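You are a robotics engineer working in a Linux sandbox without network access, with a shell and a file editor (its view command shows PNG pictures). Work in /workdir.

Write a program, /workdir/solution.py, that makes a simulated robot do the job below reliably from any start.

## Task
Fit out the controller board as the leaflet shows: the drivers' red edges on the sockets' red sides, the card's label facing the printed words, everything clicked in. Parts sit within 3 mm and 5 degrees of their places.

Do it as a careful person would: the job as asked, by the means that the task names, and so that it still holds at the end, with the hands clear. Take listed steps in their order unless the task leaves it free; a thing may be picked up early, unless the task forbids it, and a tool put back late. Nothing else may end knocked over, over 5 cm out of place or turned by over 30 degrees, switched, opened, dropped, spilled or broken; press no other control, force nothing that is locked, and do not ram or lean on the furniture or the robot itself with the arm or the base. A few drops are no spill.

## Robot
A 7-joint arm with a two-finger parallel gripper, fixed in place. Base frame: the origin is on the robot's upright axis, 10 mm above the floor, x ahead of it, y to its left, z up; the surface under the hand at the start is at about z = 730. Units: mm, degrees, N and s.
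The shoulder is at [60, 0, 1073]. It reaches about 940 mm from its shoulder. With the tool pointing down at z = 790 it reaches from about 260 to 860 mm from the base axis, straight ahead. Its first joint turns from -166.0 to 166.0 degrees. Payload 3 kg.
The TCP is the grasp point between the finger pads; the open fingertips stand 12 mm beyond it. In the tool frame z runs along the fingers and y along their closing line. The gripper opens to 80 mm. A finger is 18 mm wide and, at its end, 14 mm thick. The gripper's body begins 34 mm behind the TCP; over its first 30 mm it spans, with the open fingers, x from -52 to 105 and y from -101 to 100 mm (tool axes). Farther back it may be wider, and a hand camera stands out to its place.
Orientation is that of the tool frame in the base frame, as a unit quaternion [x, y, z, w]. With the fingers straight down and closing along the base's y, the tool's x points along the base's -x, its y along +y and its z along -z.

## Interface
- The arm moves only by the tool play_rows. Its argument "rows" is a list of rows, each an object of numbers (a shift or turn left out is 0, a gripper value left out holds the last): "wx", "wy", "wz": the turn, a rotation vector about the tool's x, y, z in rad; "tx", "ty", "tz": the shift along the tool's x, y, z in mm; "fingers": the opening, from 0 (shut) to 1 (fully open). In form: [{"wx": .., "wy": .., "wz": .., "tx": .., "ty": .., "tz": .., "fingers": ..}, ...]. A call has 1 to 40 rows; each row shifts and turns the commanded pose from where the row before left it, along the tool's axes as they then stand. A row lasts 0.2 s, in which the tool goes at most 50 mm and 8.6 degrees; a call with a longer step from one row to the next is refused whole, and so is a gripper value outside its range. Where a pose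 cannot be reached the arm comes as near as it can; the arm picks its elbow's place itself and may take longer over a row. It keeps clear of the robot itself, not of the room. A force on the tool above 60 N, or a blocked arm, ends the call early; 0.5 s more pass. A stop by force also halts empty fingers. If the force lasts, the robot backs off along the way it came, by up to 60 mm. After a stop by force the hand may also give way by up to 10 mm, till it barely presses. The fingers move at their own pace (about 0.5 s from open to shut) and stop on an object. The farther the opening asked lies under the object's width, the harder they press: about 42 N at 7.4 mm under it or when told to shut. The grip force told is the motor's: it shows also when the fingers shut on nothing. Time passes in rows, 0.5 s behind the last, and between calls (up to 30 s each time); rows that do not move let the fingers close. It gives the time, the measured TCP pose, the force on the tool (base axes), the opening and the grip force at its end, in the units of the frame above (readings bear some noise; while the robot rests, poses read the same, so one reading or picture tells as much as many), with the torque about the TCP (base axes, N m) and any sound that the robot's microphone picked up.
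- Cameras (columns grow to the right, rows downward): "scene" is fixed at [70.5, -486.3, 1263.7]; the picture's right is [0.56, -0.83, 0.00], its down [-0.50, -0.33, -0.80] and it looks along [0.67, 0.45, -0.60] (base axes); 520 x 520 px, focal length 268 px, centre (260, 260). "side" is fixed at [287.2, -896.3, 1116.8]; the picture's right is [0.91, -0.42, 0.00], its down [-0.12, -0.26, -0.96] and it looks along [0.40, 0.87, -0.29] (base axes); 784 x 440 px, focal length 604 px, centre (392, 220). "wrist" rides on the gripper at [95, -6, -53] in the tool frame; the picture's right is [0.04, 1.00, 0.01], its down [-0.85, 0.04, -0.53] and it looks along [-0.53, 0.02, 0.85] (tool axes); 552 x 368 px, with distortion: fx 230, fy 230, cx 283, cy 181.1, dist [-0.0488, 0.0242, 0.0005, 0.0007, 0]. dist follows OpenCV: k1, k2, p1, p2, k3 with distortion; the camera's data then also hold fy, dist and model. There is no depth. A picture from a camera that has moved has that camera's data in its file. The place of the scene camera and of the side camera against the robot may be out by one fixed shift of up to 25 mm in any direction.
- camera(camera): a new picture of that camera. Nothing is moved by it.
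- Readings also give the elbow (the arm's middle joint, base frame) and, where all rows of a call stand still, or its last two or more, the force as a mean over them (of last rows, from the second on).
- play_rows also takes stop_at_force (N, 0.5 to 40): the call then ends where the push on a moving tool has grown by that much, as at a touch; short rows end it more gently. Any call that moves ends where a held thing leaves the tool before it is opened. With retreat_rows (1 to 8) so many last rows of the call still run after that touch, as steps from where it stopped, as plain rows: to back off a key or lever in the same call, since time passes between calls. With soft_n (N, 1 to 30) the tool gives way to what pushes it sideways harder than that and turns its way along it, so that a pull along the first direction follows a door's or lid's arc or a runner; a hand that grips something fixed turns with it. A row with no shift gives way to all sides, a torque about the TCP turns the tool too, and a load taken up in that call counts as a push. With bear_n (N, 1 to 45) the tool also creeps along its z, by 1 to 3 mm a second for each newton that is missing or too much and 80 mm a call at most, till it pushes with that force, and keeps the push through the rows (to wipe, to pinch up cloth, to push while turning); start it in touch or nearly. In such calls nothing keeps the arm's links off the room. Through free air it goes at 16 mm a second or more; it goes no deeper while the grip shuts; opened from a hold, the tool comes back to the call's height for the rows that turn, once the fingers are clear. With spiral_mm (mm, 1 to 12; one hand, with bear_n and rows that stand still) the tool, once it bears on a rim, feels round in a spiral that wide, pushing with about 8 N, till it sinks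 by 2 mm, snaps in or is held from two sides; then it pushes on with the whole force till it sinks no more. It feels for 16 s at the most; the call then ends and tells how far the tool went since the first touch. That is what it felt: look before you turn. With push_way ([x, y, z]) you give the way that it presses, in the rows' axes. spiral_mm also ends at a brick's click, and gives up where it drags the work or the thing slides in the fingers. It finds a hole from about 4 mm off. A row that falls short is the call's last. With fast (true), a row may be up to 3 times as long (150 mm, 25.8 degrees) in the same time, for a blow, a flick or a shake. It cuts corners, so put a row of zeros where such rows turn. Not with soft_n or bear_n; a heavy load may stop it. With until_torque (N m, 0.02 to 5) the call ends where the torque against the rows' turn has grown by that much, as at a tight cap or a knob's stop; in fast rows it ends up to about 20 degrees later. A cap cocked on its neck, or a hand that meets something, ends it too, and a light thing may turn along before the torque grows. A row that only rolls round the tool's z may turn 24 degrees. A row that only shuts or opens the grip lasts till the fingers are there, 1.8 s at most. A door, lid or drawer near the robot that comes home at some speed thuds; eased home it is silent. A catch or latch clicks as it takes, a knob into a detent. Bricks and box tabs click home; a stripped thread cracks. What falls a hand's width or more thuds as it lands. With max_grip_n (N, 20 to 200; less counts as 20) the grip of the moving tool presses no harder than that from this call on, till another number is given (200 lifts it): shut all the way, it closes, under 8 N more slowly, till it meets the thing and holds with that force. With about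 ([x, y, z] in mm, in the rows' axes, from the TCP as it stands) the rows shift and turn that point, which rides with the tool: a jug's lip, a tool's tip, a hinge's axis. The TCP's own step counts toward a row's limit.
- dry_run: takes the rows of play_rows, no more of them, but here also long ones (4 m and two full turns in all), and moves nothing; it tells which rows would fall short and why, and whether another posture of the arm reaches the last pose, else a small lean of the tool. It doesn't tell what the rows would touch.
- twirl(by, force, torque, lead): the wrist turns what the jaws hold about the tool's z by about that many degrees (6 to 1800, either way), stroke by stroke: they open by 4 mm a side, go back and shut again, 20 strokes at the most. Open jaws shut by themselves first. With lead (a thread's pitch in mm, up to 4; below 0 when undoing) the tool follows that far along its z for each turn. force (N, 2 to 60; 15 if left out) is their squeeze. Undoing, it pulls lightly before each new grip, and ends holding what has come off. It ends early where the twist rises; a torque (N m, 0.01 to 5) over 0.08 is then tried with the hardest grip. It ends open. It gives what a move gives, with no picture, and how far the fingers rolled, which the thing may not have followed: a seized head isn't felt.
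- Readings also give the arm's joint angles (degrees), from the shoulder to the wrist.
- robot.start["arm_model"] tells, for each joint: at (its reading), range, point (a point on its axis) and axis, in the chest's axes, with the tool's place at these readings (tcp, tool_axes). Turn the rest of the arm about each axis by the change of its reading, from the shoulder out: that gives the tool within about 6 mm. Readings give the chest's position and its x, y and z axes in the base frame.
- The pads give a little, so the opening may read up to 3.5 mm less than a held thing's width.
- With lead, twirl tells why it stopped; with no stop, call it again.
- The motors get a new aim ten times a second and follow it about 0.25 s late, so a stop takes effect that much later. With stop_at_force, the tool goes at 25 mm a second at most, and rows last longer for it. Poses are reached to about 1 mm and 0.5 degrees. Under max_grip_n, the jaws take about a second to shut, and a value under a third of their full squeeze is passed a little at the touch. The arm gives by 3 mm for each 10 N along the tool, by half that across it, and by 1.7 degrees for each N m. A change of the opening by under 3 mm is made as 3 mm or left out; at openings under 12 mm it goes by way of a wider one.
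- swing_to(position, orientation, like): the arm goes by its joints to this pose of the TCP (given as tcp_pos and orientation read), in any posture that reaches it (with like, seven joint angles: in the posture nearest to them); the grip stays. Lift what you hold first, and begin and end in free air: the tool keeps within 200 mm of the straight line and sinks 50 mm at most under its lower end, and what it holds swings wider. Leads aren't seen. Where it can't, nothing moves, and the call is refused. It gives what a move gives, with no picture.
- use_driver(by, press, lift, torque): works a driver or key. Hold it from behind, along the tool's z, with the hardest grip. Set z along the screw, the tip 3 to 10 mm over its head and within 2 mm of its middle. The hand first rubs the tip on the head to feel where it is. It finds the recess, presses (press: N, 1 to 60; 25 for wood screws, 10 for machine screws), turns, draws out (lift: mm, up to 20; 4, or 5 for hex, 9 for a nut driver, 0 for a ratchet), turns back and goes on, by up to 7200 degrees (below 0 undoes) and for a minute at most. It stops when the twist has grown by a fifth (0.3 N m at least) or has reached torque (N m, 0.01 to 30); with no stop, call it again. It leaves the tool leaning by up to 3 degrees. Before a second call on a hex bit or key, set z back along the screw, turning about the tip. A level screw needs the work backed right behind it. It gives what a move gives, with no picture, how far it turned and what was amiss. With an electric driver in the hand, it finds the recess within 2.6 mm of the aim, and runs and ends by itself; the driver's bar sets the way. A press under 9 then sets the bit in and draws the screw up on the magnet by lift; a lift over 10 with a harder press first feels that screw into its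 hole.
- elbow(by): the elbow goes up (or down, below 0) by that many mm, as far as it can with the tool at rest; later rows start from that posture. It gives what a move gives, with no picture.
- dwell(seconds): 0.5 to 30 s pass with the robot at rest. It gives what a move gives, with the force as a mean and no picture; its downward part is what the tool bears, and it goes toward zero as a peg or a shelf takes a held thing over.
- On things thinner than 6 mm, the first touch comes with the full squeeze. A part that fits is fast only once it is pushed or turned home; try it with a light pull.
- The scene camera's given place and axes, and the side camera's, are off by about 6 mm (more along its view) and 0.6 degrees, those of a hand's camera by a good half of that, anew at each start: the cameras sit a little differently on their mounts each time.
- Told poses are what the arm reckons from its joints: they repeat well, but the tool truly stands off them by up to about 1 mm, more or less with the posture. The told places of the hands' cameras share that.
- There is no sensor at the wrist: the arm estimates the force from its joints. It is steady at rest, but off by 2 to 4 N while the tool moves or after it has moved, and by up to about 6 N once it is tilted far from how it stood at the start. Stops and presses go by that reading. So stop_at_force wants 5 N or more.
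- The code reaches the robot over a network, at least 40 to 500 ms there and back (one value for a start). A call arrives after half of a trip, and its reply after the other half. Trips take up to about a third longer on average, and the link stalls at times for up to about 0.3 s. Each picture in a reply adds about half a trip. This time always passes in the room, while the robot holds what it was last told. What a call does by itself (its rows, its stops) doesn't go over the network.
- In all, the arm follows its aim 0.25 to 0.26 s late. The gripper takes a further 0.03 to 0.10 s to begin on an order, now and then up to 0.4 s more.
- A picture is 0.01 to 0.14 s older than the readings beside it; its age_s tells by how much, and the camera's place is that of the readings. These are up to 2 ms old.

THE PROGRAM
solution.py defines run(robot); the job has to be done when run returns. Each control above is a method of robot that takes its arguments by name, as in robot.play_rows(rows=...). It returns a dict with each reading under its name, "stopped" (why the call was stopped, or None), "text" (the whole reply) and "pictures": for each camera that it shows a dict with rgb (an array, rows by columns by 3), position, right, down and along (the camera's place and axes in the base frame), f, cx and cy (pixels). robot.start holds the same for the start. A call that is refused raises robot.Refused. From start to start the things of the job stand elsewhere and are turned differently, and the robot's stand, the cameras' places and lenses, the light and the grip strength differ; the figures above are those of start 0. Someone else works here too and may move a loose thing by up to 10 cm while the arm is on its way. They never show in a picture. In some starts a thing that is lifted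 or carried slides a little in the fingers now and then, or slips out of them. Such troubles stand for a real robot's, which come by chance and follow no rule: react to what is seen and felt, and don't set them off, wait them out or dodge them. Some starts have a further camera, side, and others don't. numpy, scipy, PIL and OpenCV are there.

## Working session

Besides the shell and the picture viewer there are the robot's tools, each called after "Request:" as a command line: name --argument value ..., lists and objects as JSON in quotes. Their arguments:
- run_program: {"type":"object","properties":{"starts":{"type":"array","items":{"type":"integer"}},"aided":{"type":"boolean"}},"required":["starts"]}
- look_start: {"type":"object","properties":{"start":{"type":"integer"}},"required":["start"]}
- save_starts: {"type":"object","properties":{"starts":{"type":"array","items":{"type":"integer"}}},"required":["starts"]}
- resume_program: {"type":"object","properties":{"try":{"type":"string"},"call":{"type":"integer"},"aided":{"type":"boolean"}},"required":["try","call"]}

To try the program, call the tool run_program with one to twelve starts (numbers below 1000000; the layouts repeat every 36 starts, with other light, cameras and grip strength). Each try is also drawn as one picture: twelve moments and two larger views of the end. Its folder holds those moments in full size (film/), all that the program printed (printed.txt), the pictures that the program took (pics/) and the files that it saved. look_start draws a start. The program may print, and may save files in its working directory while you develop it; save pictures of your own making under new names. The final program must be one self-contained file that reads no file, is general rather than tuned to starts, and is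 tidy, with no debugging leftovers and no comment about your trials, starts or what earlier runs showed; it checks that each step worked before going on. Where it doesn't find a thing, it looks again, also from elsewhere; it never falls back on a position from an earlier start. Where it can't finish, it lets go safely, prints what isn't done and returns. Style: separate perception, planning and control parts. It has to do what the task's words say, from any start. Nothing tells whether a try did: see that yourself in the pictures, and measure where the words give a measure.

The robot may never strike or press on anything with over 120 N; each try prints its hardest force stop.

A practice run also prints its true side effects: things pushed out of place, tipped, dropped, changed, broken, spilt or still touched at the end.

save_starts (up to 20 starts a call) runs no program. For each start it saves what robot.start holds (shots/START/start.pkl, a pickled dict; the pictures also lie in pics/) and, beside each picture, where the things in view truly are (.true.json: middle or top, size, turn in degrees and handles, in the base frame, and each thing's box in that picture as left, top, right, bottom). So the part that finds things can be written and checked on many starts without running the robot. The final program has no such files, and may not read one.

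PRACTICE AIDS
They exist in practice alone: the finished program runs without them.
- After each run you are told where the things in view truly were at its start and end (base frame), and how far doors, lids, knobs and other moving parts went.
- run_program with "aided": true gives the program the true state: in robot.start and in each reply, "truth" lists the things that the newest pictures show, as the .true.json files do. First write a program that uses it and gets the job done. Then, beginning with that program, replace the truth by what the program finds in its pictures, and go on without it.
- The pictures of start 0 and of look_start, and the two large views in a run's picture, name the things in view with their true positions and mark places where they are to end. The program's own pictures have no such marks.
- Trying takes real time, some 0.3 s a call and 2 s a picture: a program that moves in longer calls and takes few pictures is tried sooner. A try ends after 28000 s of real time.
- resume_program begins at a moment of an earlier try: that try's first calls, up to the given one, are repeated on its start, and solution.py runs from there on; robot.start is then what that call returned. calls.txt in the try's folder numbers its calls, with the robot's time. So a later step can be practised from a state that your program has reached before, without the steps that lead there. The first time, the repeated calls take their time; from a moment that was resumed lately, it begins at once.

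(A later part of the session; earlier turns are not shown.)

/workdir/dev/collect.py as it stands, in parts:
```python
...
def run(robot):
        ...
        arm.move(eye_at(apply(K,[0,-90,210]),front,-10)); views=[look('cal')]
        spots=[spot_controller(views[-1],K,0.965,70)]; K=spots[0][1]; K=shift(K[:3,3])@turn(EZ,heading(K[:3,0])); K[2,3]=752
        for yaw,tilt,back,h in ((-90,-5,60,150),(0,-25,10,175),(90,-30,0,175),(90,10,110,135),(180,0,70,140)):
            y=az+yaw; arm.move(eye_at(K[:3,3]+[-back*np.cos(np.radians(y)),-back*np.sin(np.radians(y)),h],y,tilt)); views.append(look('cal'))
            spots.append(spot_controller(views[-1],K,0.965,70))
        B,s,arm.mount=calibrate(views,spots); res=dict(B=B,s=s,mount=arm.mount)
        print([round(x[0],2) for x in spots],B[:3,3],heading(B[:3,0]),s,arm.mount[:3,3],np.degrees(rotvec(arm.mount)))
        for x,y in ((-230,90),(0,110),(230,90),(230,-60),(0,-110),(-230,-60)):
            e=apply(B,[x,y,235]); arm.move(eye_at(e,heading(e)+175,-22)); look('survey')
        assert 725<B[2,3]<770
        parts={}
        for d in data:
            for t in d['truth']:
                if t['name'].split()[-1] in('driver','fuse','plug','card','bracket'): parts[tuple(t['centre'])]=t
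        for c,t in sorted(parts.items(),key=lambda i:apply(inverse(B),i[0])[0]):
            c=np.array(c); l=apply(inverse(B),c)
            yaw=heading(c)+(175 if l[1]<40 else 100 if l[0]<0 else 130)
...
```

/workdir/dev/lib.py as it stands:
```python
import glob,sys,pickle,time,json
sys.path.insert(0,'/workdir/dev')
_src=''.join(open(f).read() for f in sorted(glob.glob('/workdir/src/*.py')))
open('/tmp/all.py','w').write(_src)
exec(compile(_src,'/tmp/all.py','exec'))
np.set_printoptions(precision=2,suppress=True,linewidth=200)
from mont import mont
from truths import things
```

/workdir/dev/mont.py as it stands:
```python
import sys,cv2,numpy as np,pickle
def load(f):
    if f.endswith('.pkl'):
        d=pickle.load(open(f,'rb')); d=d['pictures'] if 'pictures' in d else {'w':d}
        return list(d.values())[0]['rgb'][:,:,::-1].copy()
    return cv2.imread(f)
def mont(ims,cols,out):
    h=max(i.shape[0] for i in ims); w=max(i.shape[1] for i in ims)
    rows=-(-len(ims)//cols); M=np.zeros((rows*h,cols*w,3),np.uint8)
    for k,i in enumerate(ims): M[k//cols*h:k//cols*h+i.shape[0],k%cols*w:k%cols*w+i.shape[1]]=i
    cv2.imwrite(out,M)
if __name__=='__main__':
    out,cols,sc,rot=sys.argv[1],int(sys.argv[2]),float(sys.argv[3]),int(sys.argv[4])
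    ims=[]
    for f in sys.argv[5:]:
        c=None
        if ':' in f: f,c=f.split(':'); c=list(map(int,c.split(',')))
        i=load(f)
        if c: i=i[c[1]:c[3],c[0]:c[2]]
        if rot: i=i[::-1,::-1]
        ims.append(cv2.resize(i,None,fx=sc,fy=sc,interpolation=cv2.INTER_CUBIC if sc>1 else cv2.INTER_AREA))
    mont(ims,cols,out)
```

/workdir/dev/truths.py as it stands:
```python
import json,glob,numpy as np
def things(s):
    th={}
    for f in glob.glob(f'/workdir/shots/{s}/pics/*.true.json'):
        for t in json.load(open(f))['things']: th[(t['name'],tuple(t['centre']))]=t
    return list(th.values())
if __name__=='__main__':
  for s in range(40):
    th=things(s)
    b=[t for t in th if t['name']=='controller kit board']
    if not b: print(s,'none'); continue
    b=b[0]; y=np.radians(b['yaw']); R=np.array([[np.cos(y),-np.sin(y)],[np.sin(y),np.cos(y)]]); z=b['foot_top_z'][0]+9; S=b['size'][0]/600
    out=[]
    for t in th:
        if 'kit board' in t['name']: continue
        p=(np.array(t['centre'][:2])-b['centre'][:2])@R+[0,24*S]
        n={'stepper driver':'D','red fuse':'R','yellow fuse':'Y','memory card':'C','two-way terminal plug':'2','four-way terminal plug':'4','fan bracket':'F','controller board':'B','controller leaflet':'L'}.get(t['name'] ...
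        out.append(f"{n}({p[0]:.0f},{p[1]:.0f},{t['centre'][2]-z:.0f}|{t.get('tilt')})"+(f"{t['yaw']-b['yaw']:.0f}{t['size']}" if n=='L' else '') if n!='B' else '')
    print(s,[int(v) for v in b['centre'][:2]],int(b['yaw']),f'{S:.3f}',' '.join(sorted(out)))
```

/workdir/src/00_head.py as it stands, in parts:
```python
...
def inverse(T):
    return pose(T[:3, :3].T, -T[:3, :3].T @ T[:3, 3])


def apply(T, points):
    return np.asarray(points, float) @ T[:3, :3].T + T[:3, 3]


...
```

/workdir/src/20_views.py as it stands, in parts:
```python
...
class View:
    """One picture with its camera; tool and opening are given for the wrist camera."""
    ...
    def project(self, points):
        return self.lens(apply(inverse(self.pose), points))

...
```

```bash
cd /workdir; cat runs/02[01]_start*/printed.txt | grep -v '^ *$' | cut -c1-150
```

```text
leaflet [  7.4  -8.  -31.6 137.1   2.4  41.6 -38.2] [-24.51  -6.75   0.07 137.01   8.68  42.01 -42.82]
cal [ 12.2  24.9 -23.6 113.9   7.5  52.6 -27.1] [ -9.89  22.97  -0.28 113.9   -4.67  52.4  -18.75]
cal [ 20.   31.  -35.7 119.4  36.6  40.7  59.6] [-16.25  25.1    0.83 121.27   8.77  34.32  77.87]
cal [  4.8  46.5 -20.5  84.2  13.9  77.5  -9. ] [-10.98  44.43  -0.02  84.47  -0.37  76.26  -0.6 ]
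cal [ 18.9  29.2 -19.2 118.6 -29.4  44.1 -55.2] [  3.05  27.9   -2.69 117.65 -39.13  48.07 -49.12]
cal [ -17.1   22.5    3.1  123.8   15.    35.1 -106.2] [ -15.32   22.45    1.34  123.79   16.22   35.24 -107.05]
cal [ -24.2   21.6   11.2  128.5   -7.8   30.4 -176.9] [ -12.51   21.23    0.04  128.56    0.45   30.13 -182.65]
[np.float64(0.91), np.float64(0.88), np.float64(0.92), np.float64(0.92), np.float64(0.64), np.float64(0.84)] [ 620.59 -115.83  739.7 ] -84.14990956825
survey [  -1.1   15.9    8.9  136.3  -27.1    6.8 -151.7] [  12.58   15.46   -2.72  137.31  -11.29    5.61 -163.78]
survey [ -17.    20.3    6.3  129.1  -18.7    9.2 -160.7] [  -7.74   20.07   -1.65  129.59   -6.95    8.5  -169.51]
survey [ -32.    29.6    4.9  113.4  -10.8   15.5 -168.8] [ -26.11   29.43   -0.62  113.57   -2.83   15.11 -174.48]
survey [ -39.    14.7    3.2  138.8  -12.2    4.5 -168. ] [ -33.39   14.59   -1.25  139.05   -4.64    4.29 -173.88]
survey [ -30.1   -4.6    4.   165.8  -43.4   -4.1 -143. ] None
survey [ -21.    -1.6   23.7  160.7  -53.3   -1.9 -129.6] [  -5.76   -1.35    8.11  160.37  -55.37   -1.65 -128.18]
top stepper driver [ -14.2   14.2   30.7  147.9  -20.5   21.  -156.9] [  20.18   11.87    0.    148.55    0.     19.58 -171.76]
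side stepper driver [ -10.1   22.1   26.7  134.6  -21.6   27.2 -158. ] [  19.03   19.4     0.01  135.32    0.06   25.4  -173.3 ]
top fan bracket [  7.   36.1   9.2 108.3  -9.2  36.4 -87. ] [ 16.    35.63  -0.01 108.45  -0.11  36.02 -92.89]
side fan bracket [  1.   37.    8.9 106.6  -8.8  37.  -93.9] [  9.58  36.62   0.03 106.66   0.24  36.72 -99.72]
top stepper driver [ -18.1   18.6   23.4  143.1  -20.7   20.9 -158.2] [   8.61   16.73   -0.01  143.77   -0.08   19.28 -173.16]
side stepper driver [ -16.6   26.5   22.4  129.1  -21.5   27.8 -159. ] [   7.75   24.24    0.    129.79    0.     25.98 -174.08]
top stepper driver [ -24.8   11.5   24.1  154.7  -18.9   15.1 -160.4] [   3.36   10.2    -0.1   155.21   -1.     14.15 -173.36]
side stepper driver [ -23.5   19.5   22.9  141.2  -20.    22.1 -160.3] [   2.48   17.62    0.04  141.86    0.32   20.63 -175.03]
top stepper driver [ -4.2  38.1   4.8 104.2  -4.6  38.  -91.5] [  0.3   37.95   0.04 104.29   0.35  37.85 -94.72]
side stepper driver [-10.   39.3   4.5 101.9  -4.3  39.  -97.9] [  -5.85   39.22    0.03  101.9     0.23   38.9  -100.63]
top stepper driver [ -15.2   34.9    9.5  110.7   -9.8   34.8 -119.8] [  -5.79   34.46   -0.03  110.8    -0.22   34.42 -126.04]
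side stepper driver [ -19.    41.1    9.1   99.1   -9.2   40.7 -125. ] [ -10.69   40.59    0.01   99.34    0.05   40.17 -130.72]
top two-way terminal plug [ -21.1   39.     5.9  102.4   -5.8   38.8 -123.3] [ -15.6    38.88    0.01  102.41    0.05   38.82 -126.98]
side two-way terminal plug [ -24.9   45.7    5.5   90.    -5.7   44.6 -128.3] [ -20.17   45.51   -0.02   90.08   -0.14   44.44 -131.43]
top four-way terminal plug [ -43.6   19.9   13.7  138.4  -12.4   22.7 -168.1] [ -28.22   19.23   -0.04  138.66   -0.32   22.19 -176.85]
side four-way terminal plug [ -42.7   27.9   13.3  124.   -12.8   29.7 -168.5] [ -28.56   27.05   -0.04  124.22   -0.35   29.03 -177.07]
top yellow fuse [ -46.2   27.7   10.5  124.1   -9.3   28.7 -171.6] [ -35.19   27.26    0.1   124.22    0.8    28.3  -178.61]
side yellow fuse [ -45.2   36.4   10.1  107.9   -9.7   36.5 -172. ] [ -35.48   35.9     0.05  107.97    0.38   36.08 -178.55]
top memory card [ -43.6   31.7   10.6  116.8  -11.1   32.1 -169.6] [ -32.69   31.13   -0.08  116.88   -0.65   31.65 -176.67]
side memory card [ -42.7   41.2   10.5   99.3  -11.1   40.4 -170.7] [ -33.06   40.64   -0.05   99.46   -0.46   39.81 -177.11]
top red fuse [ -29.6   45.6    3.4   90.1   -3.4   44.6 -125.8] [ -26.76   45.52    0.     90.14    0.03   44.45 -127.82]
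side red fuse [ -33.5   54.     3.3   74.4   -3.2   52.  -130.8] [ -31.08   54.03    0.02   74.22    0.19   52.07 -132.47]
touch 0 0.36208845398027734 3.1
touch -1.5 0.2620884539802546 6.199999999999999
touch -3 0.2620884539802546 8.799999999999999
touch [ -23.4   22.     0.   158.8   -2.5   -0.8 -100.7] [ -22.85   21.99    0.01  158.79    0.     -0.78 -102.55]
real 58.642457246780396
leaflet [ 48.7  -3.1 -21.7 133.1   3.9  40.4 -24.2] [ 26.77  -2.88   0.08 133.13   5.66  40.5  -25.4 ]
cal [ 53.3  31.9 -18.4 100.7   9.   59.1 -16.5] [ 37.22  30.56  -0.13 100.74  -1.99  58.79  -9.59]
cal [ 60.9  38.3 -30.8 105.2  33.9  45.3  67.3] [ 31.99  33.36   0.7  106.67   7.02  39.88  83.7 ]
cal [ 43.1  62.1 -14.1  53.2  12.4  91.2  -2.5] [35.67 61.38  0.05 53.24  0.78 90.6   2.08]
cal [ 58.9  39.  -13.3 100.  -26.4  52.5 -57.8] [ 49.58  38.3   -2.61  99.38 -34.18  54.98 -53.54]
cal [ 27.3  31.9   6.5 107.8  10.3  41.  -98.5] [  32.12   31.76    1.31  107.68   14.38   41.49 -101.06]
cal [  19.2   31.3   17.   112.8  -14.7   37.5 -168.2] [  35.79   30.     -0.02  113.18   -0.18   36.49 -177.7 ]
[np.float64(0.87), np.float64(0.85), np.float64(0.92), np.float64(0.95), np.float64(0.9), np.float64(0.85)] [580.06 373.65 753.32] -40.3421005705104 0
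survey [  40.1   24.5   14.9  119.5  -28.8   17.  -148.2] [  57.61   23.44   -1.81  120.72  -10.11   14.62 -161.41]
survey [  25.2   28.2   12.4  113.2  -24.6   18.6 -153. ] [  39.36   27.42   -1.45  114.07   -7.9    16.73 -164.67]
survey [  13.2   36.5    9.3   98.3  -18.2   24.6 -160.1] [  22.58   35.97   -0.92   98.77   -5.71   23.57 -168.14]
survey [   8.9   18.9    5.1  128.4  -18.7   11.2 -157.8] [  16.76   18.75   -1.9   128.81  -10.39   10.69 -163.96]
survey [  19.5    0.7    8.6  155.2  -34.5    2.2 -142.5] [  28.83    0.65   -0.57  155.28  -33.27    2.08 -143.55]
survey [  32.4    5.2   20.8  148.3  -39.     6.6 -136.5] [  56.43    4.68   -2.05  149.16  -30.73    5.27 -142.81]
top stepper driver [  34.2   25.2   26.6  126.3  -20.4   32.7 -155.1] [  61.88   22.34    0.01  126.99    0.12   30.75 -169.29]
side stepper driver [  36.4   34.3   25.3  110.6  -21.8   39.9 -156.4] [  60.65   31.15    0.03  111.39    0.34   37.58 -170.67]
top stepper driver [  30.5   19.5   28.   139.1  -22.    24.7 -152.8] [  61.47   16.88   -0.    139.8    -0.05   22.89 -168.54]
side stepper driver [  33.7   27.7   25.1  124.7  -21.9   31.9 -154.9] [  59.94   24.94    0.01  125.39    0.06   29.92 -170.17]
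top stepper driver [  28.    20.4   25.5  136.7  -20.2   25.9 -154.5] [  56.01   18.16   -0.01  137.4    -0.07   24.18 -168.85]
side stepper driver [  29.5   29.    24.2  122.2  -21.5   33.1 -155.7] [  54.63   26.37   -0.03  122.83   -0.24   31.02 -170.22]
top fan bracket [ 50.8  44.4   9.   90.6  -8.8  45.6 -85.5] [ 58.37  43.96   0.    90.67   0.03  45.26 -90.55]
side fan bracket [ 46.4  44.9   7.3  89.5  -6.9  46.  -92.5] [ 52.58  44.58   0.02  89.62   0.18  45.72 -96.57]
top two-way terminal plug [  25.4   50.     7.8   79.8   -7.4   50.8 -120. ] [  31.36   49.72    0.03   79.86    0.28   50.5  -123.98]
side two-way terminal plug [  22.4   59.4    7.5   62.6   -7.5   58.6 -125. ] [  27.04   59.18   -0.     62.51   -0.02   58.46 -128.13]
top memory card [   4.8   35.    12.9  108.3  -12.    37.6 -165.3] [  17.19   34.16    0.01  108.56    0.06   36.92 -173.06]
side memory card [   6.1   45.9   12.7   88.4  -12.3   47.4 -166.6] [  16.53   45.06    0.01   88.5     0.08   46.77 -173.62]
top yellow fuse [   6.8   41.2   11.4   96.7  -11.    43.2 -166.6] [  16.91   40.58    0.     96.82    0.03   42.71 -173.1 ]
side yellow fuse [   8.4   53.7   11.2   73.8  -11.4   53.7 -168.2] [  16.42   53.1    -0.02   73.78   -0.24   53.27 -173.55]
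touch 0 0.1616191548421284 4.0
touch -1.5 0.06161915484210567 5.9
touch -3 0.06161915484210567 12.6
touch [ 23.6  22.8   2.7 149.3  -7.8   8.1 -89.9] [ 27.98  22.69   0.   149.38  -0.     7.92 -95.82]
real 41.85119891166687
```

```bash
cd /workdir && sed -i 's/arm.move(eye_at(e,heading(e)+175,-22))/arm.move(eye_at(e,heading(e)+175 if y>0 else front,-22 if y>0 else -15))/' dev/collect.py && cat src/*.py dev/collect.py > solution.py
```

```text
(no output)
```

Request:
run_program --starts '[3,5,8,9,10,12,13,16,19,27,33,34]' --aided true

```text
start 3: the program crashed; ended at 42 s after 21 calls; force stops 0; side effects: none; picture: runs/021_start3/film.png
truly, at the start (base frame, mm): stepper driver middle [641.0, -28.0, 758.0], turned -62.0 degrees; stepper driver middle [557.0, -127.0, 758.0], turned -40.0 degrees; stepper driver middle [642.0, 49.0, 754.0], turned 86.0 degrees; stepper driver middle [768.0, -17.0, 750.0], turned 64.0 degrees; stepper driver middle [786.0, -73.0, 754.0], turned -105.0 degrees; red fuse middle [554.0, -468.0, 746.0], turned -153.0 degrees; yellow fuse middle [538.0, -188.0, 750.0], turned -101.0 degrees; memory card middle [625.0, -511.0, 767.0], turned 85.0 degrees; two-way terminal plug middle [788.0, -129.0, 749.0], turned 142.0 degrees; four-way terminal plug middle [581.0, -394.0, 758.0], turned -79.0 degrees; fan bracket middle [701.0, -77.0, 768.0], turned 87.0 degrees; yellow towel middle [665.0, 237.0, 768.0], its own corners [[686.0, 340.0, 751.0], [593.0, 251.0, 744.0], [650.0, 114.0, 746.0], [710.0, 289.0, 759.0]], 20% lying open
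truly, at the end (base frame, mm): stepper driver middle [641.0, -28.0, 758.0], turned -62.0 degrees; stepper driver middle [557.0, -127.0, 758.0], turned -40.0 degrees; stepper driver middle [642.0, 49.0, 754.0], turned 86.0 degrees; stepper driver middle [768.0, -17.0, 750.0], turned 64.0 degrees; stepper driver middle [786.0, -73.0, 754.0], turned -105.0 degrees; red fuse middle [554.0, -468.0, 746.0], turned -153.0 degrees; yellow fuse middle [538.0, -188.0, 750.0], turned -101.0 degrees; memory card middle [625.0, -511.0, 767.0], turned 85.0 degrees; two-way terminal plug middle [788.0, -129.0, 749.0], turned 142.0 degrees; four-way terminal plug middle [581.0, -394.0, 758.0], turned -79.0 degrees; fan bracket middle [701.0, -77.0, 768.0], turned 87.0 degrees; controller board middle [631.0, -261.0, 774.0], turned -85.0 degrees; controller kit board middle [654.0, -259.0, 752.0], turned -85.0 degrees; controller leaflet middle [950.0, -379.0, 876.0], turned -90.0 degrees
                                                                                                                                                                                                                                                                                                                                                                                                                                                                                                                                                                                                                                                                                                                                                                                                                                                                                                                                                                                                                                                                                                                                                                                                                                                                                                                                                                                                                                                                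                                                                                                                                                                                                                                                                                                                                                                                                                                                         
Traceback (most recent call last):
  File "solution.py", line 643, in run
    e=apply(B,[x,y,235]); arm.move(eye_at(e,heading(e)+175 if y>0 else front,-22 if y>0 else -15)); look('survey')
                          ~~~~~~~~^^^^^^^^^^^^^^^^^^^^^^^^^^^^^^^^^^^^^^^^^^^^^^^^^^^^^^^^^^^^^^^^
  File "solution.py", line 605, in move
    raise Trouble(self.stopped or "a pose was out of reach")
<run_path>.Trouble: a pose was out of reach

start 5: the program crashed; ended at 36 s after 21 calls; force stops 0; side effects: none; picture: runs/021_start5/film.png
truly, at the start (base frame, mm): stepper driver middle [565.0, -57.0, 744.0], turned 48.0 degrees; stepper driver middle [459.0, -279.0, 744.0], turned -163.0 degrees; stepper driver middle [563.0, -168.0, 748.0], turned 170.0 degrees; stepper driver middle [709.0, -344.0, 742.0], turned 26.0 degrees; stepper driver middle [651.0, -388.0, 748.0], turned 52.0 degrees; red fuse middle [459.0, -606.0, 736.0], turned 119.0 degrees; yellow fuse middle [457.0, -233.0, 736.0], turned -94.0 degrees; memory card middle [531.0, -580.0, 757.0], turned 81.0 degrees; two-way terminal plug middle [701.0, -487.0, 744.0], turned 62.0 degrees; four-way terminal plug middle [491.0, -526.0, 748.0], turned 98.0 degrees; fan bracket middle [640.0, -158.0, 758.0], turned 112.0 degrees
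truly, at the end (base frame, mm): stepper driver middle [565.0, -57.0, 744.0], turned 48.0 degrees; stepper driver middle [459.0, -279.0, 744.0], turned -163.0 degrees; stepper driver middle [563.0, -168.0, 748.0], turned 170.0 degrees; stepper driver middle [709.0, -344.0, 742.0], turned 26.0 degrees; stepper driver middle [651.0, -388.0, 748.0], turned 52.0 degrees; red fuse middle [459.0, -606.0, 736.0], turned 119.0 degrees; yellow fuse middle [457.0, -233.0, 736.0], turned -94.0 degrees; memory card middle [531.0, -580.0, 757.0], turned 81.0 degrees; two-way terminal plug middle [701.0, -487.0, 744.0], turned 62.0 degrees; four-way terminal plug middle [491.0, -526.0, 748.0], turned 98.0 degrees; fan bracket middle [640.0, -158.0, 758.0], turned 112.0 degrees; controller board middle [566.0, -356.0, 764.0], turned -92.0 degrees; controller kit board middle [588.0, -357.0, 742.0], turned -92.0 degrees; controller leaflet middle [851.0, -412.0, 866.0], turned -90.0 degrees
                                                                                                                                                                                                                                                                                                                                                                                                                                                                                                                                                                                                                                                                                                                                                                                                                                                                                                                                                                                                                                                                                                                                                                                                                                                                                                                                                                                                                                                               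                                                                                                                                                                                                                                                                                                                                                                                                                                                          
Traceback (most recent call last):
  File "solution.py", line 643, in run
    e=apply(B,[x,y,235]); arm.move(eye_at(e,heading(e)+175 if y>0 else front,-22 if y>0 else -15)); look('survey')
                          ~~~~~~~~^^^^^^^^^^^^^^^^^^^^^^^^^^^^^^^^^^^^^^^^^^^^^^^^^^^^^^^^^^^^^^^^
  File "solution.py", line 605, in move
    raise Trouble(self.stopped or "a pose was out of reach")
<run_path>.Trouble: a pose was out of reach

start 8: the program ran to its end; ended at 82 s after 69 calls; force stops 0; side effects: none; picture: runs/021_start8/film.png
truly, at the start (base frame, mm): stepper driver middle [463.0, -88.0, 750.0], turned 150.0 degrees; stepper driver middle [508.0, -9.0, 755.0], turned -172.0 degrees; stepper driver middle [604.0, 45.0, 755.0], turned -156.0 degrees; stepper driver middle [752.0, -76.0, 750.0], turned 86.0 degrees; stepper driver middle [709.0, -159.0, 748.0], turned 35.0 degrees; red fuse middle [628.0, -460.0, 750.0], turned -103.0 degrees; yellow fuse middle [512.0, -465.0, 750.0], turned 84.0 degrees; memory card middle [483.0, -489.0, 763.0], turned 80.0 degrees; two-way terminal plug middle [642.0, -286.0, 754.0], turned 121.0 degrees; four-way terminal plug middle [450.0, -360.0, 748.0], turned -108.0 degrees; fan bracket middle [654.0, -48.0, 764.0], turned -95.0 degrees; yellow towel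 middle [681.0, 254.0, 764.0], its own corners [[720.0, 351.0, 747.0], [613.0, 280.0, 740.0], [643.0, 136.0, 742.0], [734.0, 297.0, 755.0]], 20% lying open
truly, at the end (base frame, mm): stepper driver middle [463.0, -88.0, 750.0], turned 150.0 degrees; stepper driver middle [508.0, -9.0, 755.0], turned -172.0 degrees; stepper driver middle [604.0, 45.0, 755.0], turned -156.0 degrees; stepper driver middle [752.0, -76.0, 750.0], turned 86.0 degrees; stepper driver middle [709.0, -159.0, 748.0], turned 35.0 degrees; red fuse middle [628.0, -460.0, 750.0], turned -103.0 degrees; yellow fuse middle [512.0, -465.0, 750.0], turned 84.0 degrees; memory card middle [483.0, -489.0, 763.0], turned 80.0 degrees; two-way terminal plug middle [642.0, -286.0, 754.0], turned 121.0 degrees; four-way terminal plug middle [450.0, -360.0, 748.0], turned -108.0 degrees; fan bracket middle [654.0, -48.0, 764.0], turned -95.0 degrees; controller board middle [556.0, -230.0, 770.0], turned -95.0 degrees; controller kit board middle [579.0, -232.0, 748.0], turned -95.0 degrees

start 9: the program ran to its end; ended at 87 s after 72 calls; force stops 0; side effects: none; picture: runs/021_start9/film.png
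truly, at the start (base frame, mm): stepper driver middle [534.0, 563.0, 761.0], turned -33.0 degrees; stepper driver middle [591.0, 561.0, 761.0], turned 93.0 degrees; stepper driver middle [504.0, 500.0, 761.0], turned 174.0 degrees; stepper driver middle [708.0, 493.0, 752.0], turned -88.0 degrees; stepper driver middle [604.0, 443.0, 761.0], turned -92.0 degrees; red fuse middle [513.0, 70.0, 752.0], turned -83.0 degrees; yellow fuse middle [482.0, 323.0, 747.0], turned 160.0 degrees; memory card middle [542.0, 9.0, 769.0], turned 85.0 degrees; two-way terminal plug middle [682.0, 117.0, 760.0], turned -43.0 degrees; four-way terminal plug middle [681.0, 66.0, 760.0], turned -146.0 degrees; fan bracket middle [648.0, 479.0, 770.0], turned 95.0 degrees; controller board middle [584.0, 278.0, 777.0], turned -85.0 degrees; controller kit board middle [607.0, 280.0, 754.0], turned -85.0 degrees; controller leaflet middle [849.0, 177.0, 878.0], turned -84.0 degrees
truly, at the end (base frame, mm): stepper driver middle [534.0, 563.0, 761.0], turned -33.0 degrees; stepper driver middle [591.0, 561.0, 761.0], turned 93.0 degrees; stepper driver middle [504.0, 500.0, 761.0], turned 174.0 degrees; stepper driver middle [708.0, 493.0, 752.0], turned -88.0 degrees; stepper driver middle [604.0, 443.0, 761.0], turned -92.0 degrees; red fuse middle [513.0, 70.0, 752.0], turned -83.0 degrees; yellow fuse middle [482.0, 323.0, 747.0], turned 160.0 degrees; memory card middle [542.0, 9.0, 769.0], turned 85.0 degrees; two-way terminal plug middle [682.0, 117.0, 760.0], turned -43.0 degrees; four-way terminal plug middle [681.0, 66.0, 760.0], turned -146.0 degrees; fan bracket middle [648.0, 479.0, 770.0], turned 95.0 degrees; controller board middle [584.0, 278.0, 777.0], turned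 -85.0 degrees; controller kit board middle [607.0, 280.0, 754.0], turned -85.0 degrees

start 10: the program ran to its end; ended at 92 s after 63 calls; force stops 0; side effects: none; picture: runs/021_start10/film.png
truly, at the start (base frame, mm): stepper driver middle [714.0, 240.0, 744.0], turned -35.0 degrees; stepper driver middle [558.0, 119.0, 751.0], turned 40.0 degrees; stepper driver middle [486.0, -131.0, 746.0], turned 113.0 degrees; stepper driver middle [754.0, 150.0, 746.0], turned -34.0 degrees; stepper driver middle [706.0, -1.0, 751.0], turned -97.0 degrees; red fuse middle [630.0, -273.0, 746.0], turned 163.0 degrees; yellow fuse middle [695.0, -260.0, 746.0], turned 153.0 degrees; memory card middle [530.0, -265.0, 759.0], turned 94.0 degrees; two-way terminal plug middle [642.0, -202.0, 750.0], turned -110.0 degrees; four-way terminal plug middle [571.0, -145.0, 750.0], turned 60.0 degrees; fan bracket middle [655.0, 184.0, 760.0], turned -87.0 degrees; controller board middle [583.0, -15.0, 767.0], turned -87.0 degrees; controller kit board middle [606.0, -14.0, 744.0], turned -87.0 degrees
truly, at the end (base frame, mm): stepper driver middle [714.0, 240.0, 744.0], turned -35.0 degrees; stepper driver middle [558.0, 119.0, 751.0], turned 40.0 degrees; stepper driver middle [486.0, -131.0, 746.0], turned 113.0 degrees; stepper driver middle [754.0, 150.0, 746.0], turned -34.0 degrees; stepper driver middle [706.0, -1.0, 751.0], turned -97.0 degrees; red fuse middle [630.0, -273.0, 746.0], turned 163.0 degrees; yellow fuse middle [695.0, -260.0, 746.0], turned 153.0 degrees; memory card middle [530.0, -265.0, 759.0], turned 94.0 degrees; two-way terminal plug middle [642.0, -202.0, 750.0], turned -110.0 degrees; four-way terminal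 plug middle [571.0, -145.0, 750.0], turned 60.0 degrees; fan bracket middle [655.0, 184.0, 760.0], turned -87.0 degrees; controller board middle [583.0, -15.0, 767.0], turned -87.0 degrees; controller kit board middle [606.0, -14.0, 744.0], turned -87.0 degrees

start 12: the program ran to its end; ended at 89 s after 72 calls; force stops 0; side effects: none; picture: runs/021_start12/film.png
truly, at the start (base frame, mm): stepper driver middle [468.0, 436.0, 761.0], turned 146.0 degrees; stepper driver middle [409.0, 412.0, 761.0], turned 120.0 degrees; stepper driver middle [402.0, 481.0, 761.0], turned -152.0 degrees; stepper driver middle [648.0, 413.0, 761.0], turned 173.0 degrees; stepper driver middle [750.0, 299.0, 761.0], turned 39.0 degrees; red fuse middle [539.0, 275.0, 756.0], turned 17.0 degrees; yellow fuse middle [699.0, 186.0, 756.0], turned 121.0 degrees; memory card middle [776.0, 98.0, 770.0], turned 142.0 degrees; two-way terminal plug middle [789.0, 308.0, 760.0], turned -94.0 degrees; four-way terminal plug middle [818.0, 74.0, 760.0], turned -112.0 degrees; fan bracket middle [548.0, 499.0, 771.0], turned -46.0 degrees; controller board middle [627.0, 299.0, 777.0], turned -46.0 degrees
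truly, at the end (base frame, mm): stepper driver middle [468.0, 436.0, 761.0], turned 146.0 degrees; stepper driver middle [409.0, 412.0, 761.0], turned 120.0 degrees; stepper driver middle [402.0, 481.0, 761.0], turned -152.0 degrees; stepper driver middle [648.0, 413.0, 761.0], turned 173.0 degrees; stepper driver middle [750.0, 299.0, 761.0], turned 39.0 degrees; red fuse middle [539.0, 275.0, 756.0], turned 17.0 degrees; yellow fuse middle [699.0, 186.0, 756.0], turned 121.0 degrees; memory card middle [776.0, 98.0, 770.0], turned 142.0 degrees; two-way terminal plug middle [789.0, 308.0, 760.0], turned -94.0 degrees; four-way terminal plug middle [818.0, 74.0, 760.0], turned -112.0 degrees; fan bracket middle [548.0, 499.0, 771.0], turned -46.0 degrees; controller board middle [627.0, 299.0, 777.0], turned -46.0 degrees; controller kit board middle [644.0, 315.0, 754.0], turned -46.0 degrees

start 13: the program ran to its end; ended at 92 s after 67 calls; force stops 0; side effects: none; picture: runs/021_start13/film.png
truly, at the start (base frame, mm): stepper driver middle [548.0, 63.0, 757.0], turned 7.0 degrees; stepper driver middle [536.0, 171.0, 749.0], turned -12.0 degrees; stepper driver middle [520.0, 8.0, 757.0], turned -173.0 degrees; stepper driver middle [691.0, -34.0, 754.0], turned 153.0 degrees; stepper driver middle [684.0, -177.0, 754.0], turned 83.0 degrees; red fuse middle [731.0, -368.0, 749.0], turned 169.0 degrees; yellow fuse middle [552.0, -291.0, 749.0], turned 166.0 degrees; memory card middle [572.0, -396.0, 762.0], turned 86.0 degrees; two-way terminal plug middle [638.0, -313.0, 754.0], turned 159.0 degrees; four-way terminal plug middle [709.0, -418.0, 749.0], turned 1.0 degrees; fan bracket middle [650.0, 75.0, 763.0],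 turned -83.0 degrees; yellow towel middle [612.0, 376.0, 763.0], its own corners [[630.0, 479.0, 746.0], [540.0, 388.0, 739.0], [600.0, 253.0, 741.0], [655.0, 430.0, 754.0]], 20% lying open
truly, at the end (base frame, mm): stepper driver middle [548.0, 63.0, 757.0], turned 7.0 degrees; stepper driver middle [536.0, 171.0, 749.0], turned -12.0 degrees; stepper driver middle [520.0, 8.0, 757.0], turned -173.0 degrees; stepper driver middle [691.0, -34.0, 754.0], turned 153.0 degrees; stepper driver middle [684.0, -177.0, 754.0], turned 83.0 degrees; red fuse middle [731.0, -368.0, 749.0], turned 169.0 degrees; yellow fuse middle [552.0, -291.0, 749.0], turned 166.0 degrees; memory card middle [572.0, -396.0, 762.0], turned 86.0 degrees; two-way terminal plug middle [638.0, -313.0, 754.0], turned 159.0 degrees; four-way terminal plug middle [709.0, -418.0, 749.0], turned 1.0 degrees; fan bracket middle [650.0, 75.0, 763.0], turned -83.0 degrees; controller board middle [593.0, -123.0, 769.0], turned -83.0 degrees; controller kit board middle [615.0, -120.0, 747.0], turned -83.0 degrees

start 16: the program ran to its end; ended at 83 s after 63 calls; force stops 0; side effects: none; picture: runs/021_start16/film.png
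truly, at the start (base frame, mm): stepper driver middle [591.0, -25.0, 754.0], turned -91.0 degrees; stepper driver middle [509.0, -39.0, 751.0], turned 80.0 degrees; stepper driver middle [593.0, 76.0, 745.0], turned 65.0 degrees; stepper driver middle [731.0, -62.0, 750.0], turned -171.0 degrees; stepper driver middle [638.0, -127.0, 754.0], turned -1.0 degrees; red fuse middle [590.0, -560.0, 741.0], turned 97.0 degrees; yellow fuse middle [664.0, -519.0, 749.0], turned -91.0 degrees; memory card middle [515.0, -504.0, 763.0], turned 93.0 degrees; two-way terminal plug middle [697.0, -256.0, 753.0], turned 36.0 degrees; four-way terminal plug middle [683.0, -478.0, 753.0], turned 166.0 degrees; fan bracket middle [684.0, -58.0, 763.0], turned 80.0 degrees; controller board middle [591.0, -258.0, 770.0], turned -92.0 degrees; controller kit board middle [614.0, -259.0, 748.0], turned -92.0 degrees; yellow towel middle [688.0, 232.0, 764.0], its own corners [[723.0, 331.0, 747.0], [619.0, 255.0, 740.0], [658.0, 112.0, 741.0], [740.0, 278.0, 754.0]], 20% lying open
truly, at the end (base frame, mm): stepper driver middle [591.0, -25.0, 754.0], turned -91.0 degrees; stepper driver middle [509.0, -39.0, 751.0], turned 80.0 degrees; stepper driver middle [593.0, 76.0, 745.0], turned 65.0 degrees; stepper driver middle [731.0, -62.0, 750.0], turned -171.0 degrees; stepper driver middle [638.0, -127.0, 754.0], turned -1.0 degrees; red fuse middle [590.0, -560.0, 741.0], turned 97.0 degrees; yellow fuse middle [664.0, -519.0, 749.0], turned -91.0 degrees; memory card middle [515.0, -504.0, 763.0], turned 93.0 degrees; two-way terminal plug middle [697.0, -256.0, 753.0], turned 36.0 degrees; four-way terminal plug middle [683.0, -478.0, 753.0], turned 166.0 degrees; fan bracket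 middle [684.0, -58.0, 763.0], turned 80.0 degrees; controller board middle [591.0, -258.0, 770.0], turned -92.0 degrees; controller kit board middle [614.0, -259.0, 748.0], turned -92.0 degrees

start 19: the program ran to its end; ended at 83 s after 68 calls; force stops 0; side effects: none; picture: runs/021_start19/film.png
truly, at the start (base frame, mm): stepper driver middle [599.0, 21.0, 760.0], turned 94.0 degrees; stepper driver middle [550.0, 26.0, 760.0], turned -146.0 degrees; stepper driver middle [579.0, 157.0, 756.0], turned 179.0 degrees; stepper driver middle [766.0, -10.0, 754.0], turned 3.0 degrees; stepper driver middle [624.0, -15.0, 760.0], turned 146.0 degrees; red fuse middle [585.0, -321.0, 755.0], turned -123.0 degrees; yellow fuse middle [540.0, -53.0, 753.0], turned 99.0 degrees; memory card middle [624.0, -382.0, 768.0], turned 86.0 degrees; two-way terminal plug middle [766.0, -278.0, 759.0], turned 4.0 degrees; four-way terminal plug middle [749.0, -379.0, 759.0], turned -14.0 degrees; fan bracket middle [705.0, 47.0, 769.0], turned 59.0 degrees; yellow towel middle [687.0, 350.0, 770.0], its own corners [[712.0, 451.0, 753.0], [615.0, 366.0, 746.0], [667.0, 227.0, 747.0], [733.0, 400.0, 760.0]], 20% lying open
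truly, at the end (base frame, mm): stepper driver middle [599.0, 21.0, 760.0], turned 94.0 degrees; stepper driver middle [550.0, 26.0, 760.0], turned -146.0 degrees; stepper driver middle [579.0, 157.0, 756.0], turned 179.0 degrees; stepper driver middle [766.0, -10.0, 754.0], turned 3.0 degrees; stepper driver middle [624.0, -15.0, 760.0], turned 146.0 degrees; red fuse middle [585.0, -321.0, 755.0], turned -123.0 degrees; yellow fuse middle [540.0, -53.0, 753.0], turned 99.0 degrees; memory card middle [624.0, -382.0, 768.0], turned 86.0 degrees; two-way terminal plug middle [766.0, -278.0, 759.0], turned 4.0 degrees; four-way terminal plug middle [749.0, -379.0, 759.0], turned -14.0 degrees; fan bracket middle [705.0, 47.0, 769.0], turned 59.0 degrees; controller board middle [636.0, -147.0, 776.0], turned -87.0 degrees; controller kit board middle [659.0, -146.0, 754.0], turned -87.0 degrees

start 27: the program crashed; ended at 37 s after 21 calls; force stops 0; side effects: none; picture: runs/021_start27/film.png
truly, at the start (base frame, mm): stepper driver middle [593.0, -34.0, 758.0], turned 177.0 degrees; stepper driver middle [558.0, -42.0, 758.0], turned 56.0 degrees; stepper driver middle [481.0, -177.0, 752.0], turned 179.0 degrees; stepper driver middle [588.0, -122.0, 761.0], turned -92.0 degrees; stepper driver middle [596.0, -186.0, 763.0], turned 88.0 degrees; red fuse middle [669.0, -570.0, 754.0], turned 110.0 degrees; yellow fuse middle [522.0, -551.0, 754.0], turned -81.0 degrees; memory card middle [543.0, -564.0, 767.0], turned 76.0 degrees; two-way terminal plug middle [665.0, -445.0, 758.0], turned 115.0 degrees; four-way terminal plug middle [611.0, -612.0, 758.0], turned -56.0 degrees; fan bracket middle [649.0, -112.0, 768.0],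 turned 96.0 degrees; yellow towel middle [646.0, 171.0, 768.0], its own corners [[673.0, 272.0, 751.0], [575.0, 188.0, 744.0], [624.0, 49.0, 745.0], [694.0, 220.0, 758.0]], 20% lying open; controller board middle [586.0, -325.0, 774.0], turned -88.0 degrees; controller kit board middle [609.0, -325.0, 752.0], turned -88.0 degrees
truly, at the end (base frame, mm): stepper driver middle [593.0, -34.0, 758.0], turned 177.0 degrees; stepper driver middle [558.0, -42.0, 758.0], turned 56.0 degrees; stepper driver middle [481.0, -177.0, 752.0], turned 179.0 degrees; stepper driver middle [588.0, -122.0, 761.0], turned -92.0 degrees; stepper driver middle [596.0, -186.0, 763.0], turned 88.0 degrees; red fuse middle [669.0, -570.0, 754.0], turned 110.0 degrees; yellow fuse middle [522.0, -551.0, 754.0], turned -81.0 degrees; memory card middle [543.0, -564.0, 767.0], turned 76.0 degrees; two-way terminal plug middle [665.0, -445.0, 758.0], turned 115.0 degrees; four-way terminal plug middle [611.0, -612.0, 758.0], turned -56.0 degrees; fan bracket middle [649.0, -112.0, 768.0], turned 96.0 degrees; controller leaflet middle [848.0, -513.0, 875.0], turned -91.0 degrees; controller board middle [586.0, -325.0, 774.0], turned -88.0 degrees; controller kit board middle [609.0, -325.0, 752.0], turned -88.0 degrees
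                                                                                                                                                                                                                                                                                                                                                                                                                                                                                                                                                                                                                                                                                                                                                                                                                                                                                                                                                                                                                                                                                                                                                                                                                                                                                                                                                                                                                                                                                                                                                                                                                                                                                                                                                                                                                                                                                                                         
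Traceback (most recent call last):
  File "solution.py", line 643, in run
    e=apply(B,[x,y,235]); arm.move(eye_at(e,heading(e)+175 if y>0 else front,-22 if y>0 else -15)); look('survey')
                          ~~~~~~~~^^^^^^^^^^^^^^^^^^^^^^^^^^^^^^^^^^^^^^^^^^^^^^^^^^^^^^^^^^^^^^^^
  File "solution.py", line 605, in move
    raise Trouble(self.stopped or "a pose was out of reach")
<run_path>.Trouble: a pose was out of reach

start 33: the program ran to its end; ended at 84 s after 64 calls; force stops 0; side effects: none; picture: runs/021_start33/film.png
truly, at the start (base frame, mm): stepper driver middle [481.0, -184.0, 754.0], turned 58.0 degrees; stepper driver middle [547.0, 43.0, 754.0], turned 103.0 degrees; stepper driver middle [474.0, -91.0, 753.0], turned 163.0 degrees; stepper driver middle [737.0, -86.0, 750.0], turned -23.0 degrees; stepper driver middle [692.0, -252.0, 759.0], turned 31.0 degrees; red fuse middle [501.0, -502.0, 750.0], turned -83.0 degrees; yellow fuse middle [631.0, -508.0, 754.0], turned 69.0 degrees; memory card middle [524.0, -524.0, 767.0], turned 87.0 degrees; two-way terminal plug middle [700.0, -483.0, 758.0], turned -158.0 degrees; four-way terminal plug middle [522.0, -393.0, 758.0], turned 55.0 degrees; fan bracket middle [659.0, -59.0, 768.0], turned -85.0 degrees; controller board middle [575.0, -266.0, 774.0], turned -87.0 degrees; controller kit board middle [597.0, -264.0, 753.0], turned -87.0 degrees
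truly, at the end (base frame, mm): stepper driver middle [481.0, -184.0, 754.0], turned 58.0 degrees; stepper driver middle [547.0, 43.0, 754.0], turned 103.0 degrees; stepper driver middle [474.0, -91.0, 753.0], turned 163.0 degrees; stepper driver middle [737.0, -86.0, 750.0], turned -23.0 degrees; stepper driver middle [692.0, -252.0, 759.0], turned 31.0 degrees; red fuse middle [501.0, -502.0, 750.0], turned -83.0 degrees; yellow fuse middle [631.0, -508.0, 754.0], turned 69.0 degrees; memory card middle [524.0, -524.0, 767.0], turned 87.0 degrees; two-way terminal plug middle [700.0, -483.0, 758.0], turned -158.0 degrees; four-way terminal plug middle [522.0, -393.0, 758.0], turned 55.0 degrees; fan bracket middle [659.0, -59.0, 768.0], turned -85.0 degrees; controller board middle [575.0, -266.0, 774.0], turned -87.0 degrees; controller kit board middle [597.0, -264.0, 753.0], turned -87.0 degrees

start 34: the program ran to its end; ended at 107 s after 67 calls; force stops 0; side effects: none; picture: runs/021_start34/film.png
truly, at the start (base frame, mm): stepper driver middle [610.0, 95.0, 758.0], turned 88.0 degrees; stepper driver middle [484.0, 20.0, 756.0], turned 168.0 degrees; stepper driver middle [591.0, 21.0, 762.0], turned 56.0 degrees; stepper driver middle [702.0, -147.0, 757.0], turned -17.0 degrees; stepper driver middle [719.0, -356.0, 754.0], turned 152.0 degrees; red fuse middle [590.0, -498.0, 757.0], turned -145.0 degrees; yellow fuse middle [471.0, -183.0, 749.0], turned 82.0 degrees; memory card middle [490.0, -471.0, 770.0], turned 73.0 degrees; two-way terminal plug middle [605.0, -99.0, 761.0], turned 119.0 degrees; four-way terminal plug middle [641.0, -539.0, 753.0], turned -1.0 degrees; fan bracket middle [662.0, -56.0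, 771.0], turned -99.0 degrees; controller board middle [565.0, -227.0, 777.0], turned -93.0 degrees; controller kit board middle [587.0, -228.0, 756.0], turned -93.0 degrees
truly, at the end (base frame, mm): stepper driver middle [610.0, 95.0, 758.0], turned 88.0 degrees; stepper driver middle [484.0, 20.0, 756.0], turned 168.0 degrees; stepper driver middle [591.0, 21.0, 762.0], turned 56.0 degrees; stepper driver middle [702.0, -147.0, 757.0], turned -17.0 degrees; stepper driver middle [719.0, -356.0, 754.0], turned 152.0 degrees; red fuse middle [590.0, -498.0, 757.0], turned -145.0 degrees; yellow fuse middle [471.0, -183.0, 749.0], turned 82.0 degrees; memory card middle [490.0, -471.0, 770.0], turned 73.0 degrees; two-way terminal plug middle [605.0, -99.0, 761.0], turned 119.0 degrees; four-way terminal plug middle [641.0, -539.0, 753.0], turned -1.0 degrees; fan bracket middle [662.0, -56.0, 771.0], turned -99.0 degrees; controller board middle [565.0, -227.0, 777.0], turned -93.0 degrees; controller kit board middle [587.0, -228.0, 756.0], turned -93.0 degrees
```

```bash
cd /workdir; for d in runs/021_start*; do echo $d $(grep -E '^\[np' $d/printed.txt | sed 's/np.float64//g') $(grep -E '^touch [-0]' $d/printed.txt | tail -1 | cut -c1-18) $(grep real $d/printed.txt); done
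```

```text
runs/021_start10 [(0.91), (0.89), (0.92), (0.91), (0.65), (0.84)] [582.47 -15.35 744.21] -86.80395836866307 0.9702552768850893 [ 0.25 1.46 -3.12] [-0.09 0.26 -0.08] touch -1.5 -0.3747 real 67.68920826911926
runs/021_start12 [(0.86), (0.87), (0.94), (0.94), (0.66), (0.85)] [627.96 297.78 754.42] -45.96456080467608 0.9895795207457727 [ 2.89 -1.91 0.2 ] [-0.22 -0.13 0.07] touch -3 -0.013324 real 62.29646873474121
runs/021_start13 [(0.91), (0.92), (0.91), (0.94), (0.87), (0.9)] [ 592.48 -123.21 746.42] -83.37366022168865 0.9452401642826488 [ 0.7 -0.22 -5.06] [-0.19 0.23 0.1 ] touch -1.5 0.78281 real 63.13040208816528
runs/021_start16 [(0.87), (0.88), (0.91), (0.9), (0.85), (0.87)] [ 590.69 -259.04 747.15] -92.16141806054482 0.9494996335146924 [-0.53 0.05 -4.72] [-0.3 0.31 0.02] touch -1.5 0.39101 real 57.34871006011963
runs/021_start19 [(0.88), (0.85), (0.9), (0.91), (0.66), (0.82)] [ 635.82 -147.22 753.33] -86.88161019210669 0.951996424199242 [-0.37 1.31 2.05] [-0.39 -0.04 -0.5 ] touch -3 0.1393110 real 62.32973027229309
runs/021_start27 [(0.92), (0.92), (0.92), (0.94), (0.9), (0.88)] [ 585.16 -326.04 751.69] -88.01131084370033 0.976147369845919 [-1.27 -0.76 -3.23] [ 0.29 0.04 -0.03] real 28.4967303276062
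runs/021_start3 [(0.8), (0.81), (0.86), (0.85), (0.74), (0.79)] [ 631.96 -261.12 751.91] -84.72387781815533 0.9291423208992134 [ 2.42 -1.22 4.11] [-0.17 0.3 -0.31] real 29.822336435317993
runs/021_start33 [(0.81), (0.78), (0.86), (0.87), (0.81), (0.56)] [ 574.66 -265.66 752.22] -86.85672886030287 0.9333227325928636 [-0.74 -0.05 -2.39] [ 0.22 0.13 -0.39] touch -3 0.0830329 real 60.00898051261902
runs/021_start34 [(0.93), (0.86), (0.91), (0.93), (0.86), (0.84)] [ 564.72 -226.67 755.16] -92.73289561993994 0.92418043434372 [-1.5 -1.39 -1.85] [-0.02 -0.07 0.17] touch -1.5 0.65866 real 72.1340856552124
runs/021_start5 [(0.89), (0.87), (0.92), (0.91), (0.89), (0.9)] [ 566.32 -356.45 742.13] -92.01327341780592 0.9221090945204965 [-2.92 -3.22 -6.17] [-0.04 0.07 0.09] real 27.870071172714233
runs/021_start8 [(0.89), (0.88), (0.93), (0.94), (0.62), (0.83)] [ 556.01 -230.33 748.14] -95.43157033262446 0.9576581646936109 [-1.84 -0.13 -2.39] [-0.1 -0.15 -0.23] touch -4.5 -0.0176 real 62.936767578125
runs/021_start9 [(0.83), (0.88), (0.87), (0.9), (0.62), (0.77)] [584.03 277.83 753.74] -84.96011616993415 0.9789710965852718 [-1.51 -3.04 1.93] [ 0.01 -0.67 0.31] touch -3 0.5696895 real 62.04412770271301
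```

```bash
cd /workdir/dev && cat >> lib.py <<'E'
RUNS=sorted(glob.glob('/workdir/runs/02[01]_start*/data.pkl'),key=lambda f:int(f.split('start')[1].split('/')[0]))
def load(f):
    d=pickle.load(open(f,'rb')); d['n']=int(f.split('start')[1].split('/')[0])
    for e in d['data']:
        e['view']=View(e['picture'],e['tool'],e['width'],d['mount']); e['view'].raw=e['picture']['rgb']
    return d
def crop(v,c,mm=22,size=120):
    uv=v.project(np.array(c,float)); r=v.focal[0]*mm/apply(inverse(v.pose),c)[2]; k=size/2/r
    A=np.array([[k,0,size/2-k*uv[0]],[0,k,size/2-k*uv[1]]])
    return cv2.warpAffine(np.ascontiguousarray(v.raw[:,:,::-1]),A,(size,size),flags=cv2.INTER_CUBIC),A
E
cat > t1.py <<'E'
from lib import *
ims=[];cr=[]
for f in RUNS:
    d=load(f); D=d['data']
    ims+=[cv2.resize(D[i]['view'].raw[::-1,::-1,::-1],None,fx=.7,fy=.7,interpolation=cv2.INTER_AREA) for i in ((0,7) if len(ims)<12 else (0,))]
    c=[crop(e['view'],e['c'],size=96)[0] for e in D if 'c' in e and 'fan' not in e['tag']]
    if c: cr+=(c+[c[0]*0]*20)[:20]
mont(ims,4,'/tmp/a.png'); mont(cr,20,'/tmp/b.png')
E
python t1.py; grep -h survey ../runs/021_start27/printed.txt
```

```text
survey [ -27.7   11.8   15.9  140.5  -28.3    6.9 -152.2] [  -7.34   11.07   -1.9   141.59  -10.95    5.45 -165.33]
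survey [ -39.4   23.9   11.5  121.1  -18.9   14.2 -162.4] [ -26.1    23.32   -0.63  121.68   -3.2    13.15 -173.81]
survey [ -49.8   41.1    9.7   91.1  -14.6   27.  -167.8] [ -41.01   40.62   -0.31   91.37   -2.     26.27 -175.44]
    e=apply(B,[x,y,235]); arm.move(eye_at(e,heading(e)+175 if y>0 else front,-22 if y>0 else -15)); look('survey')
```

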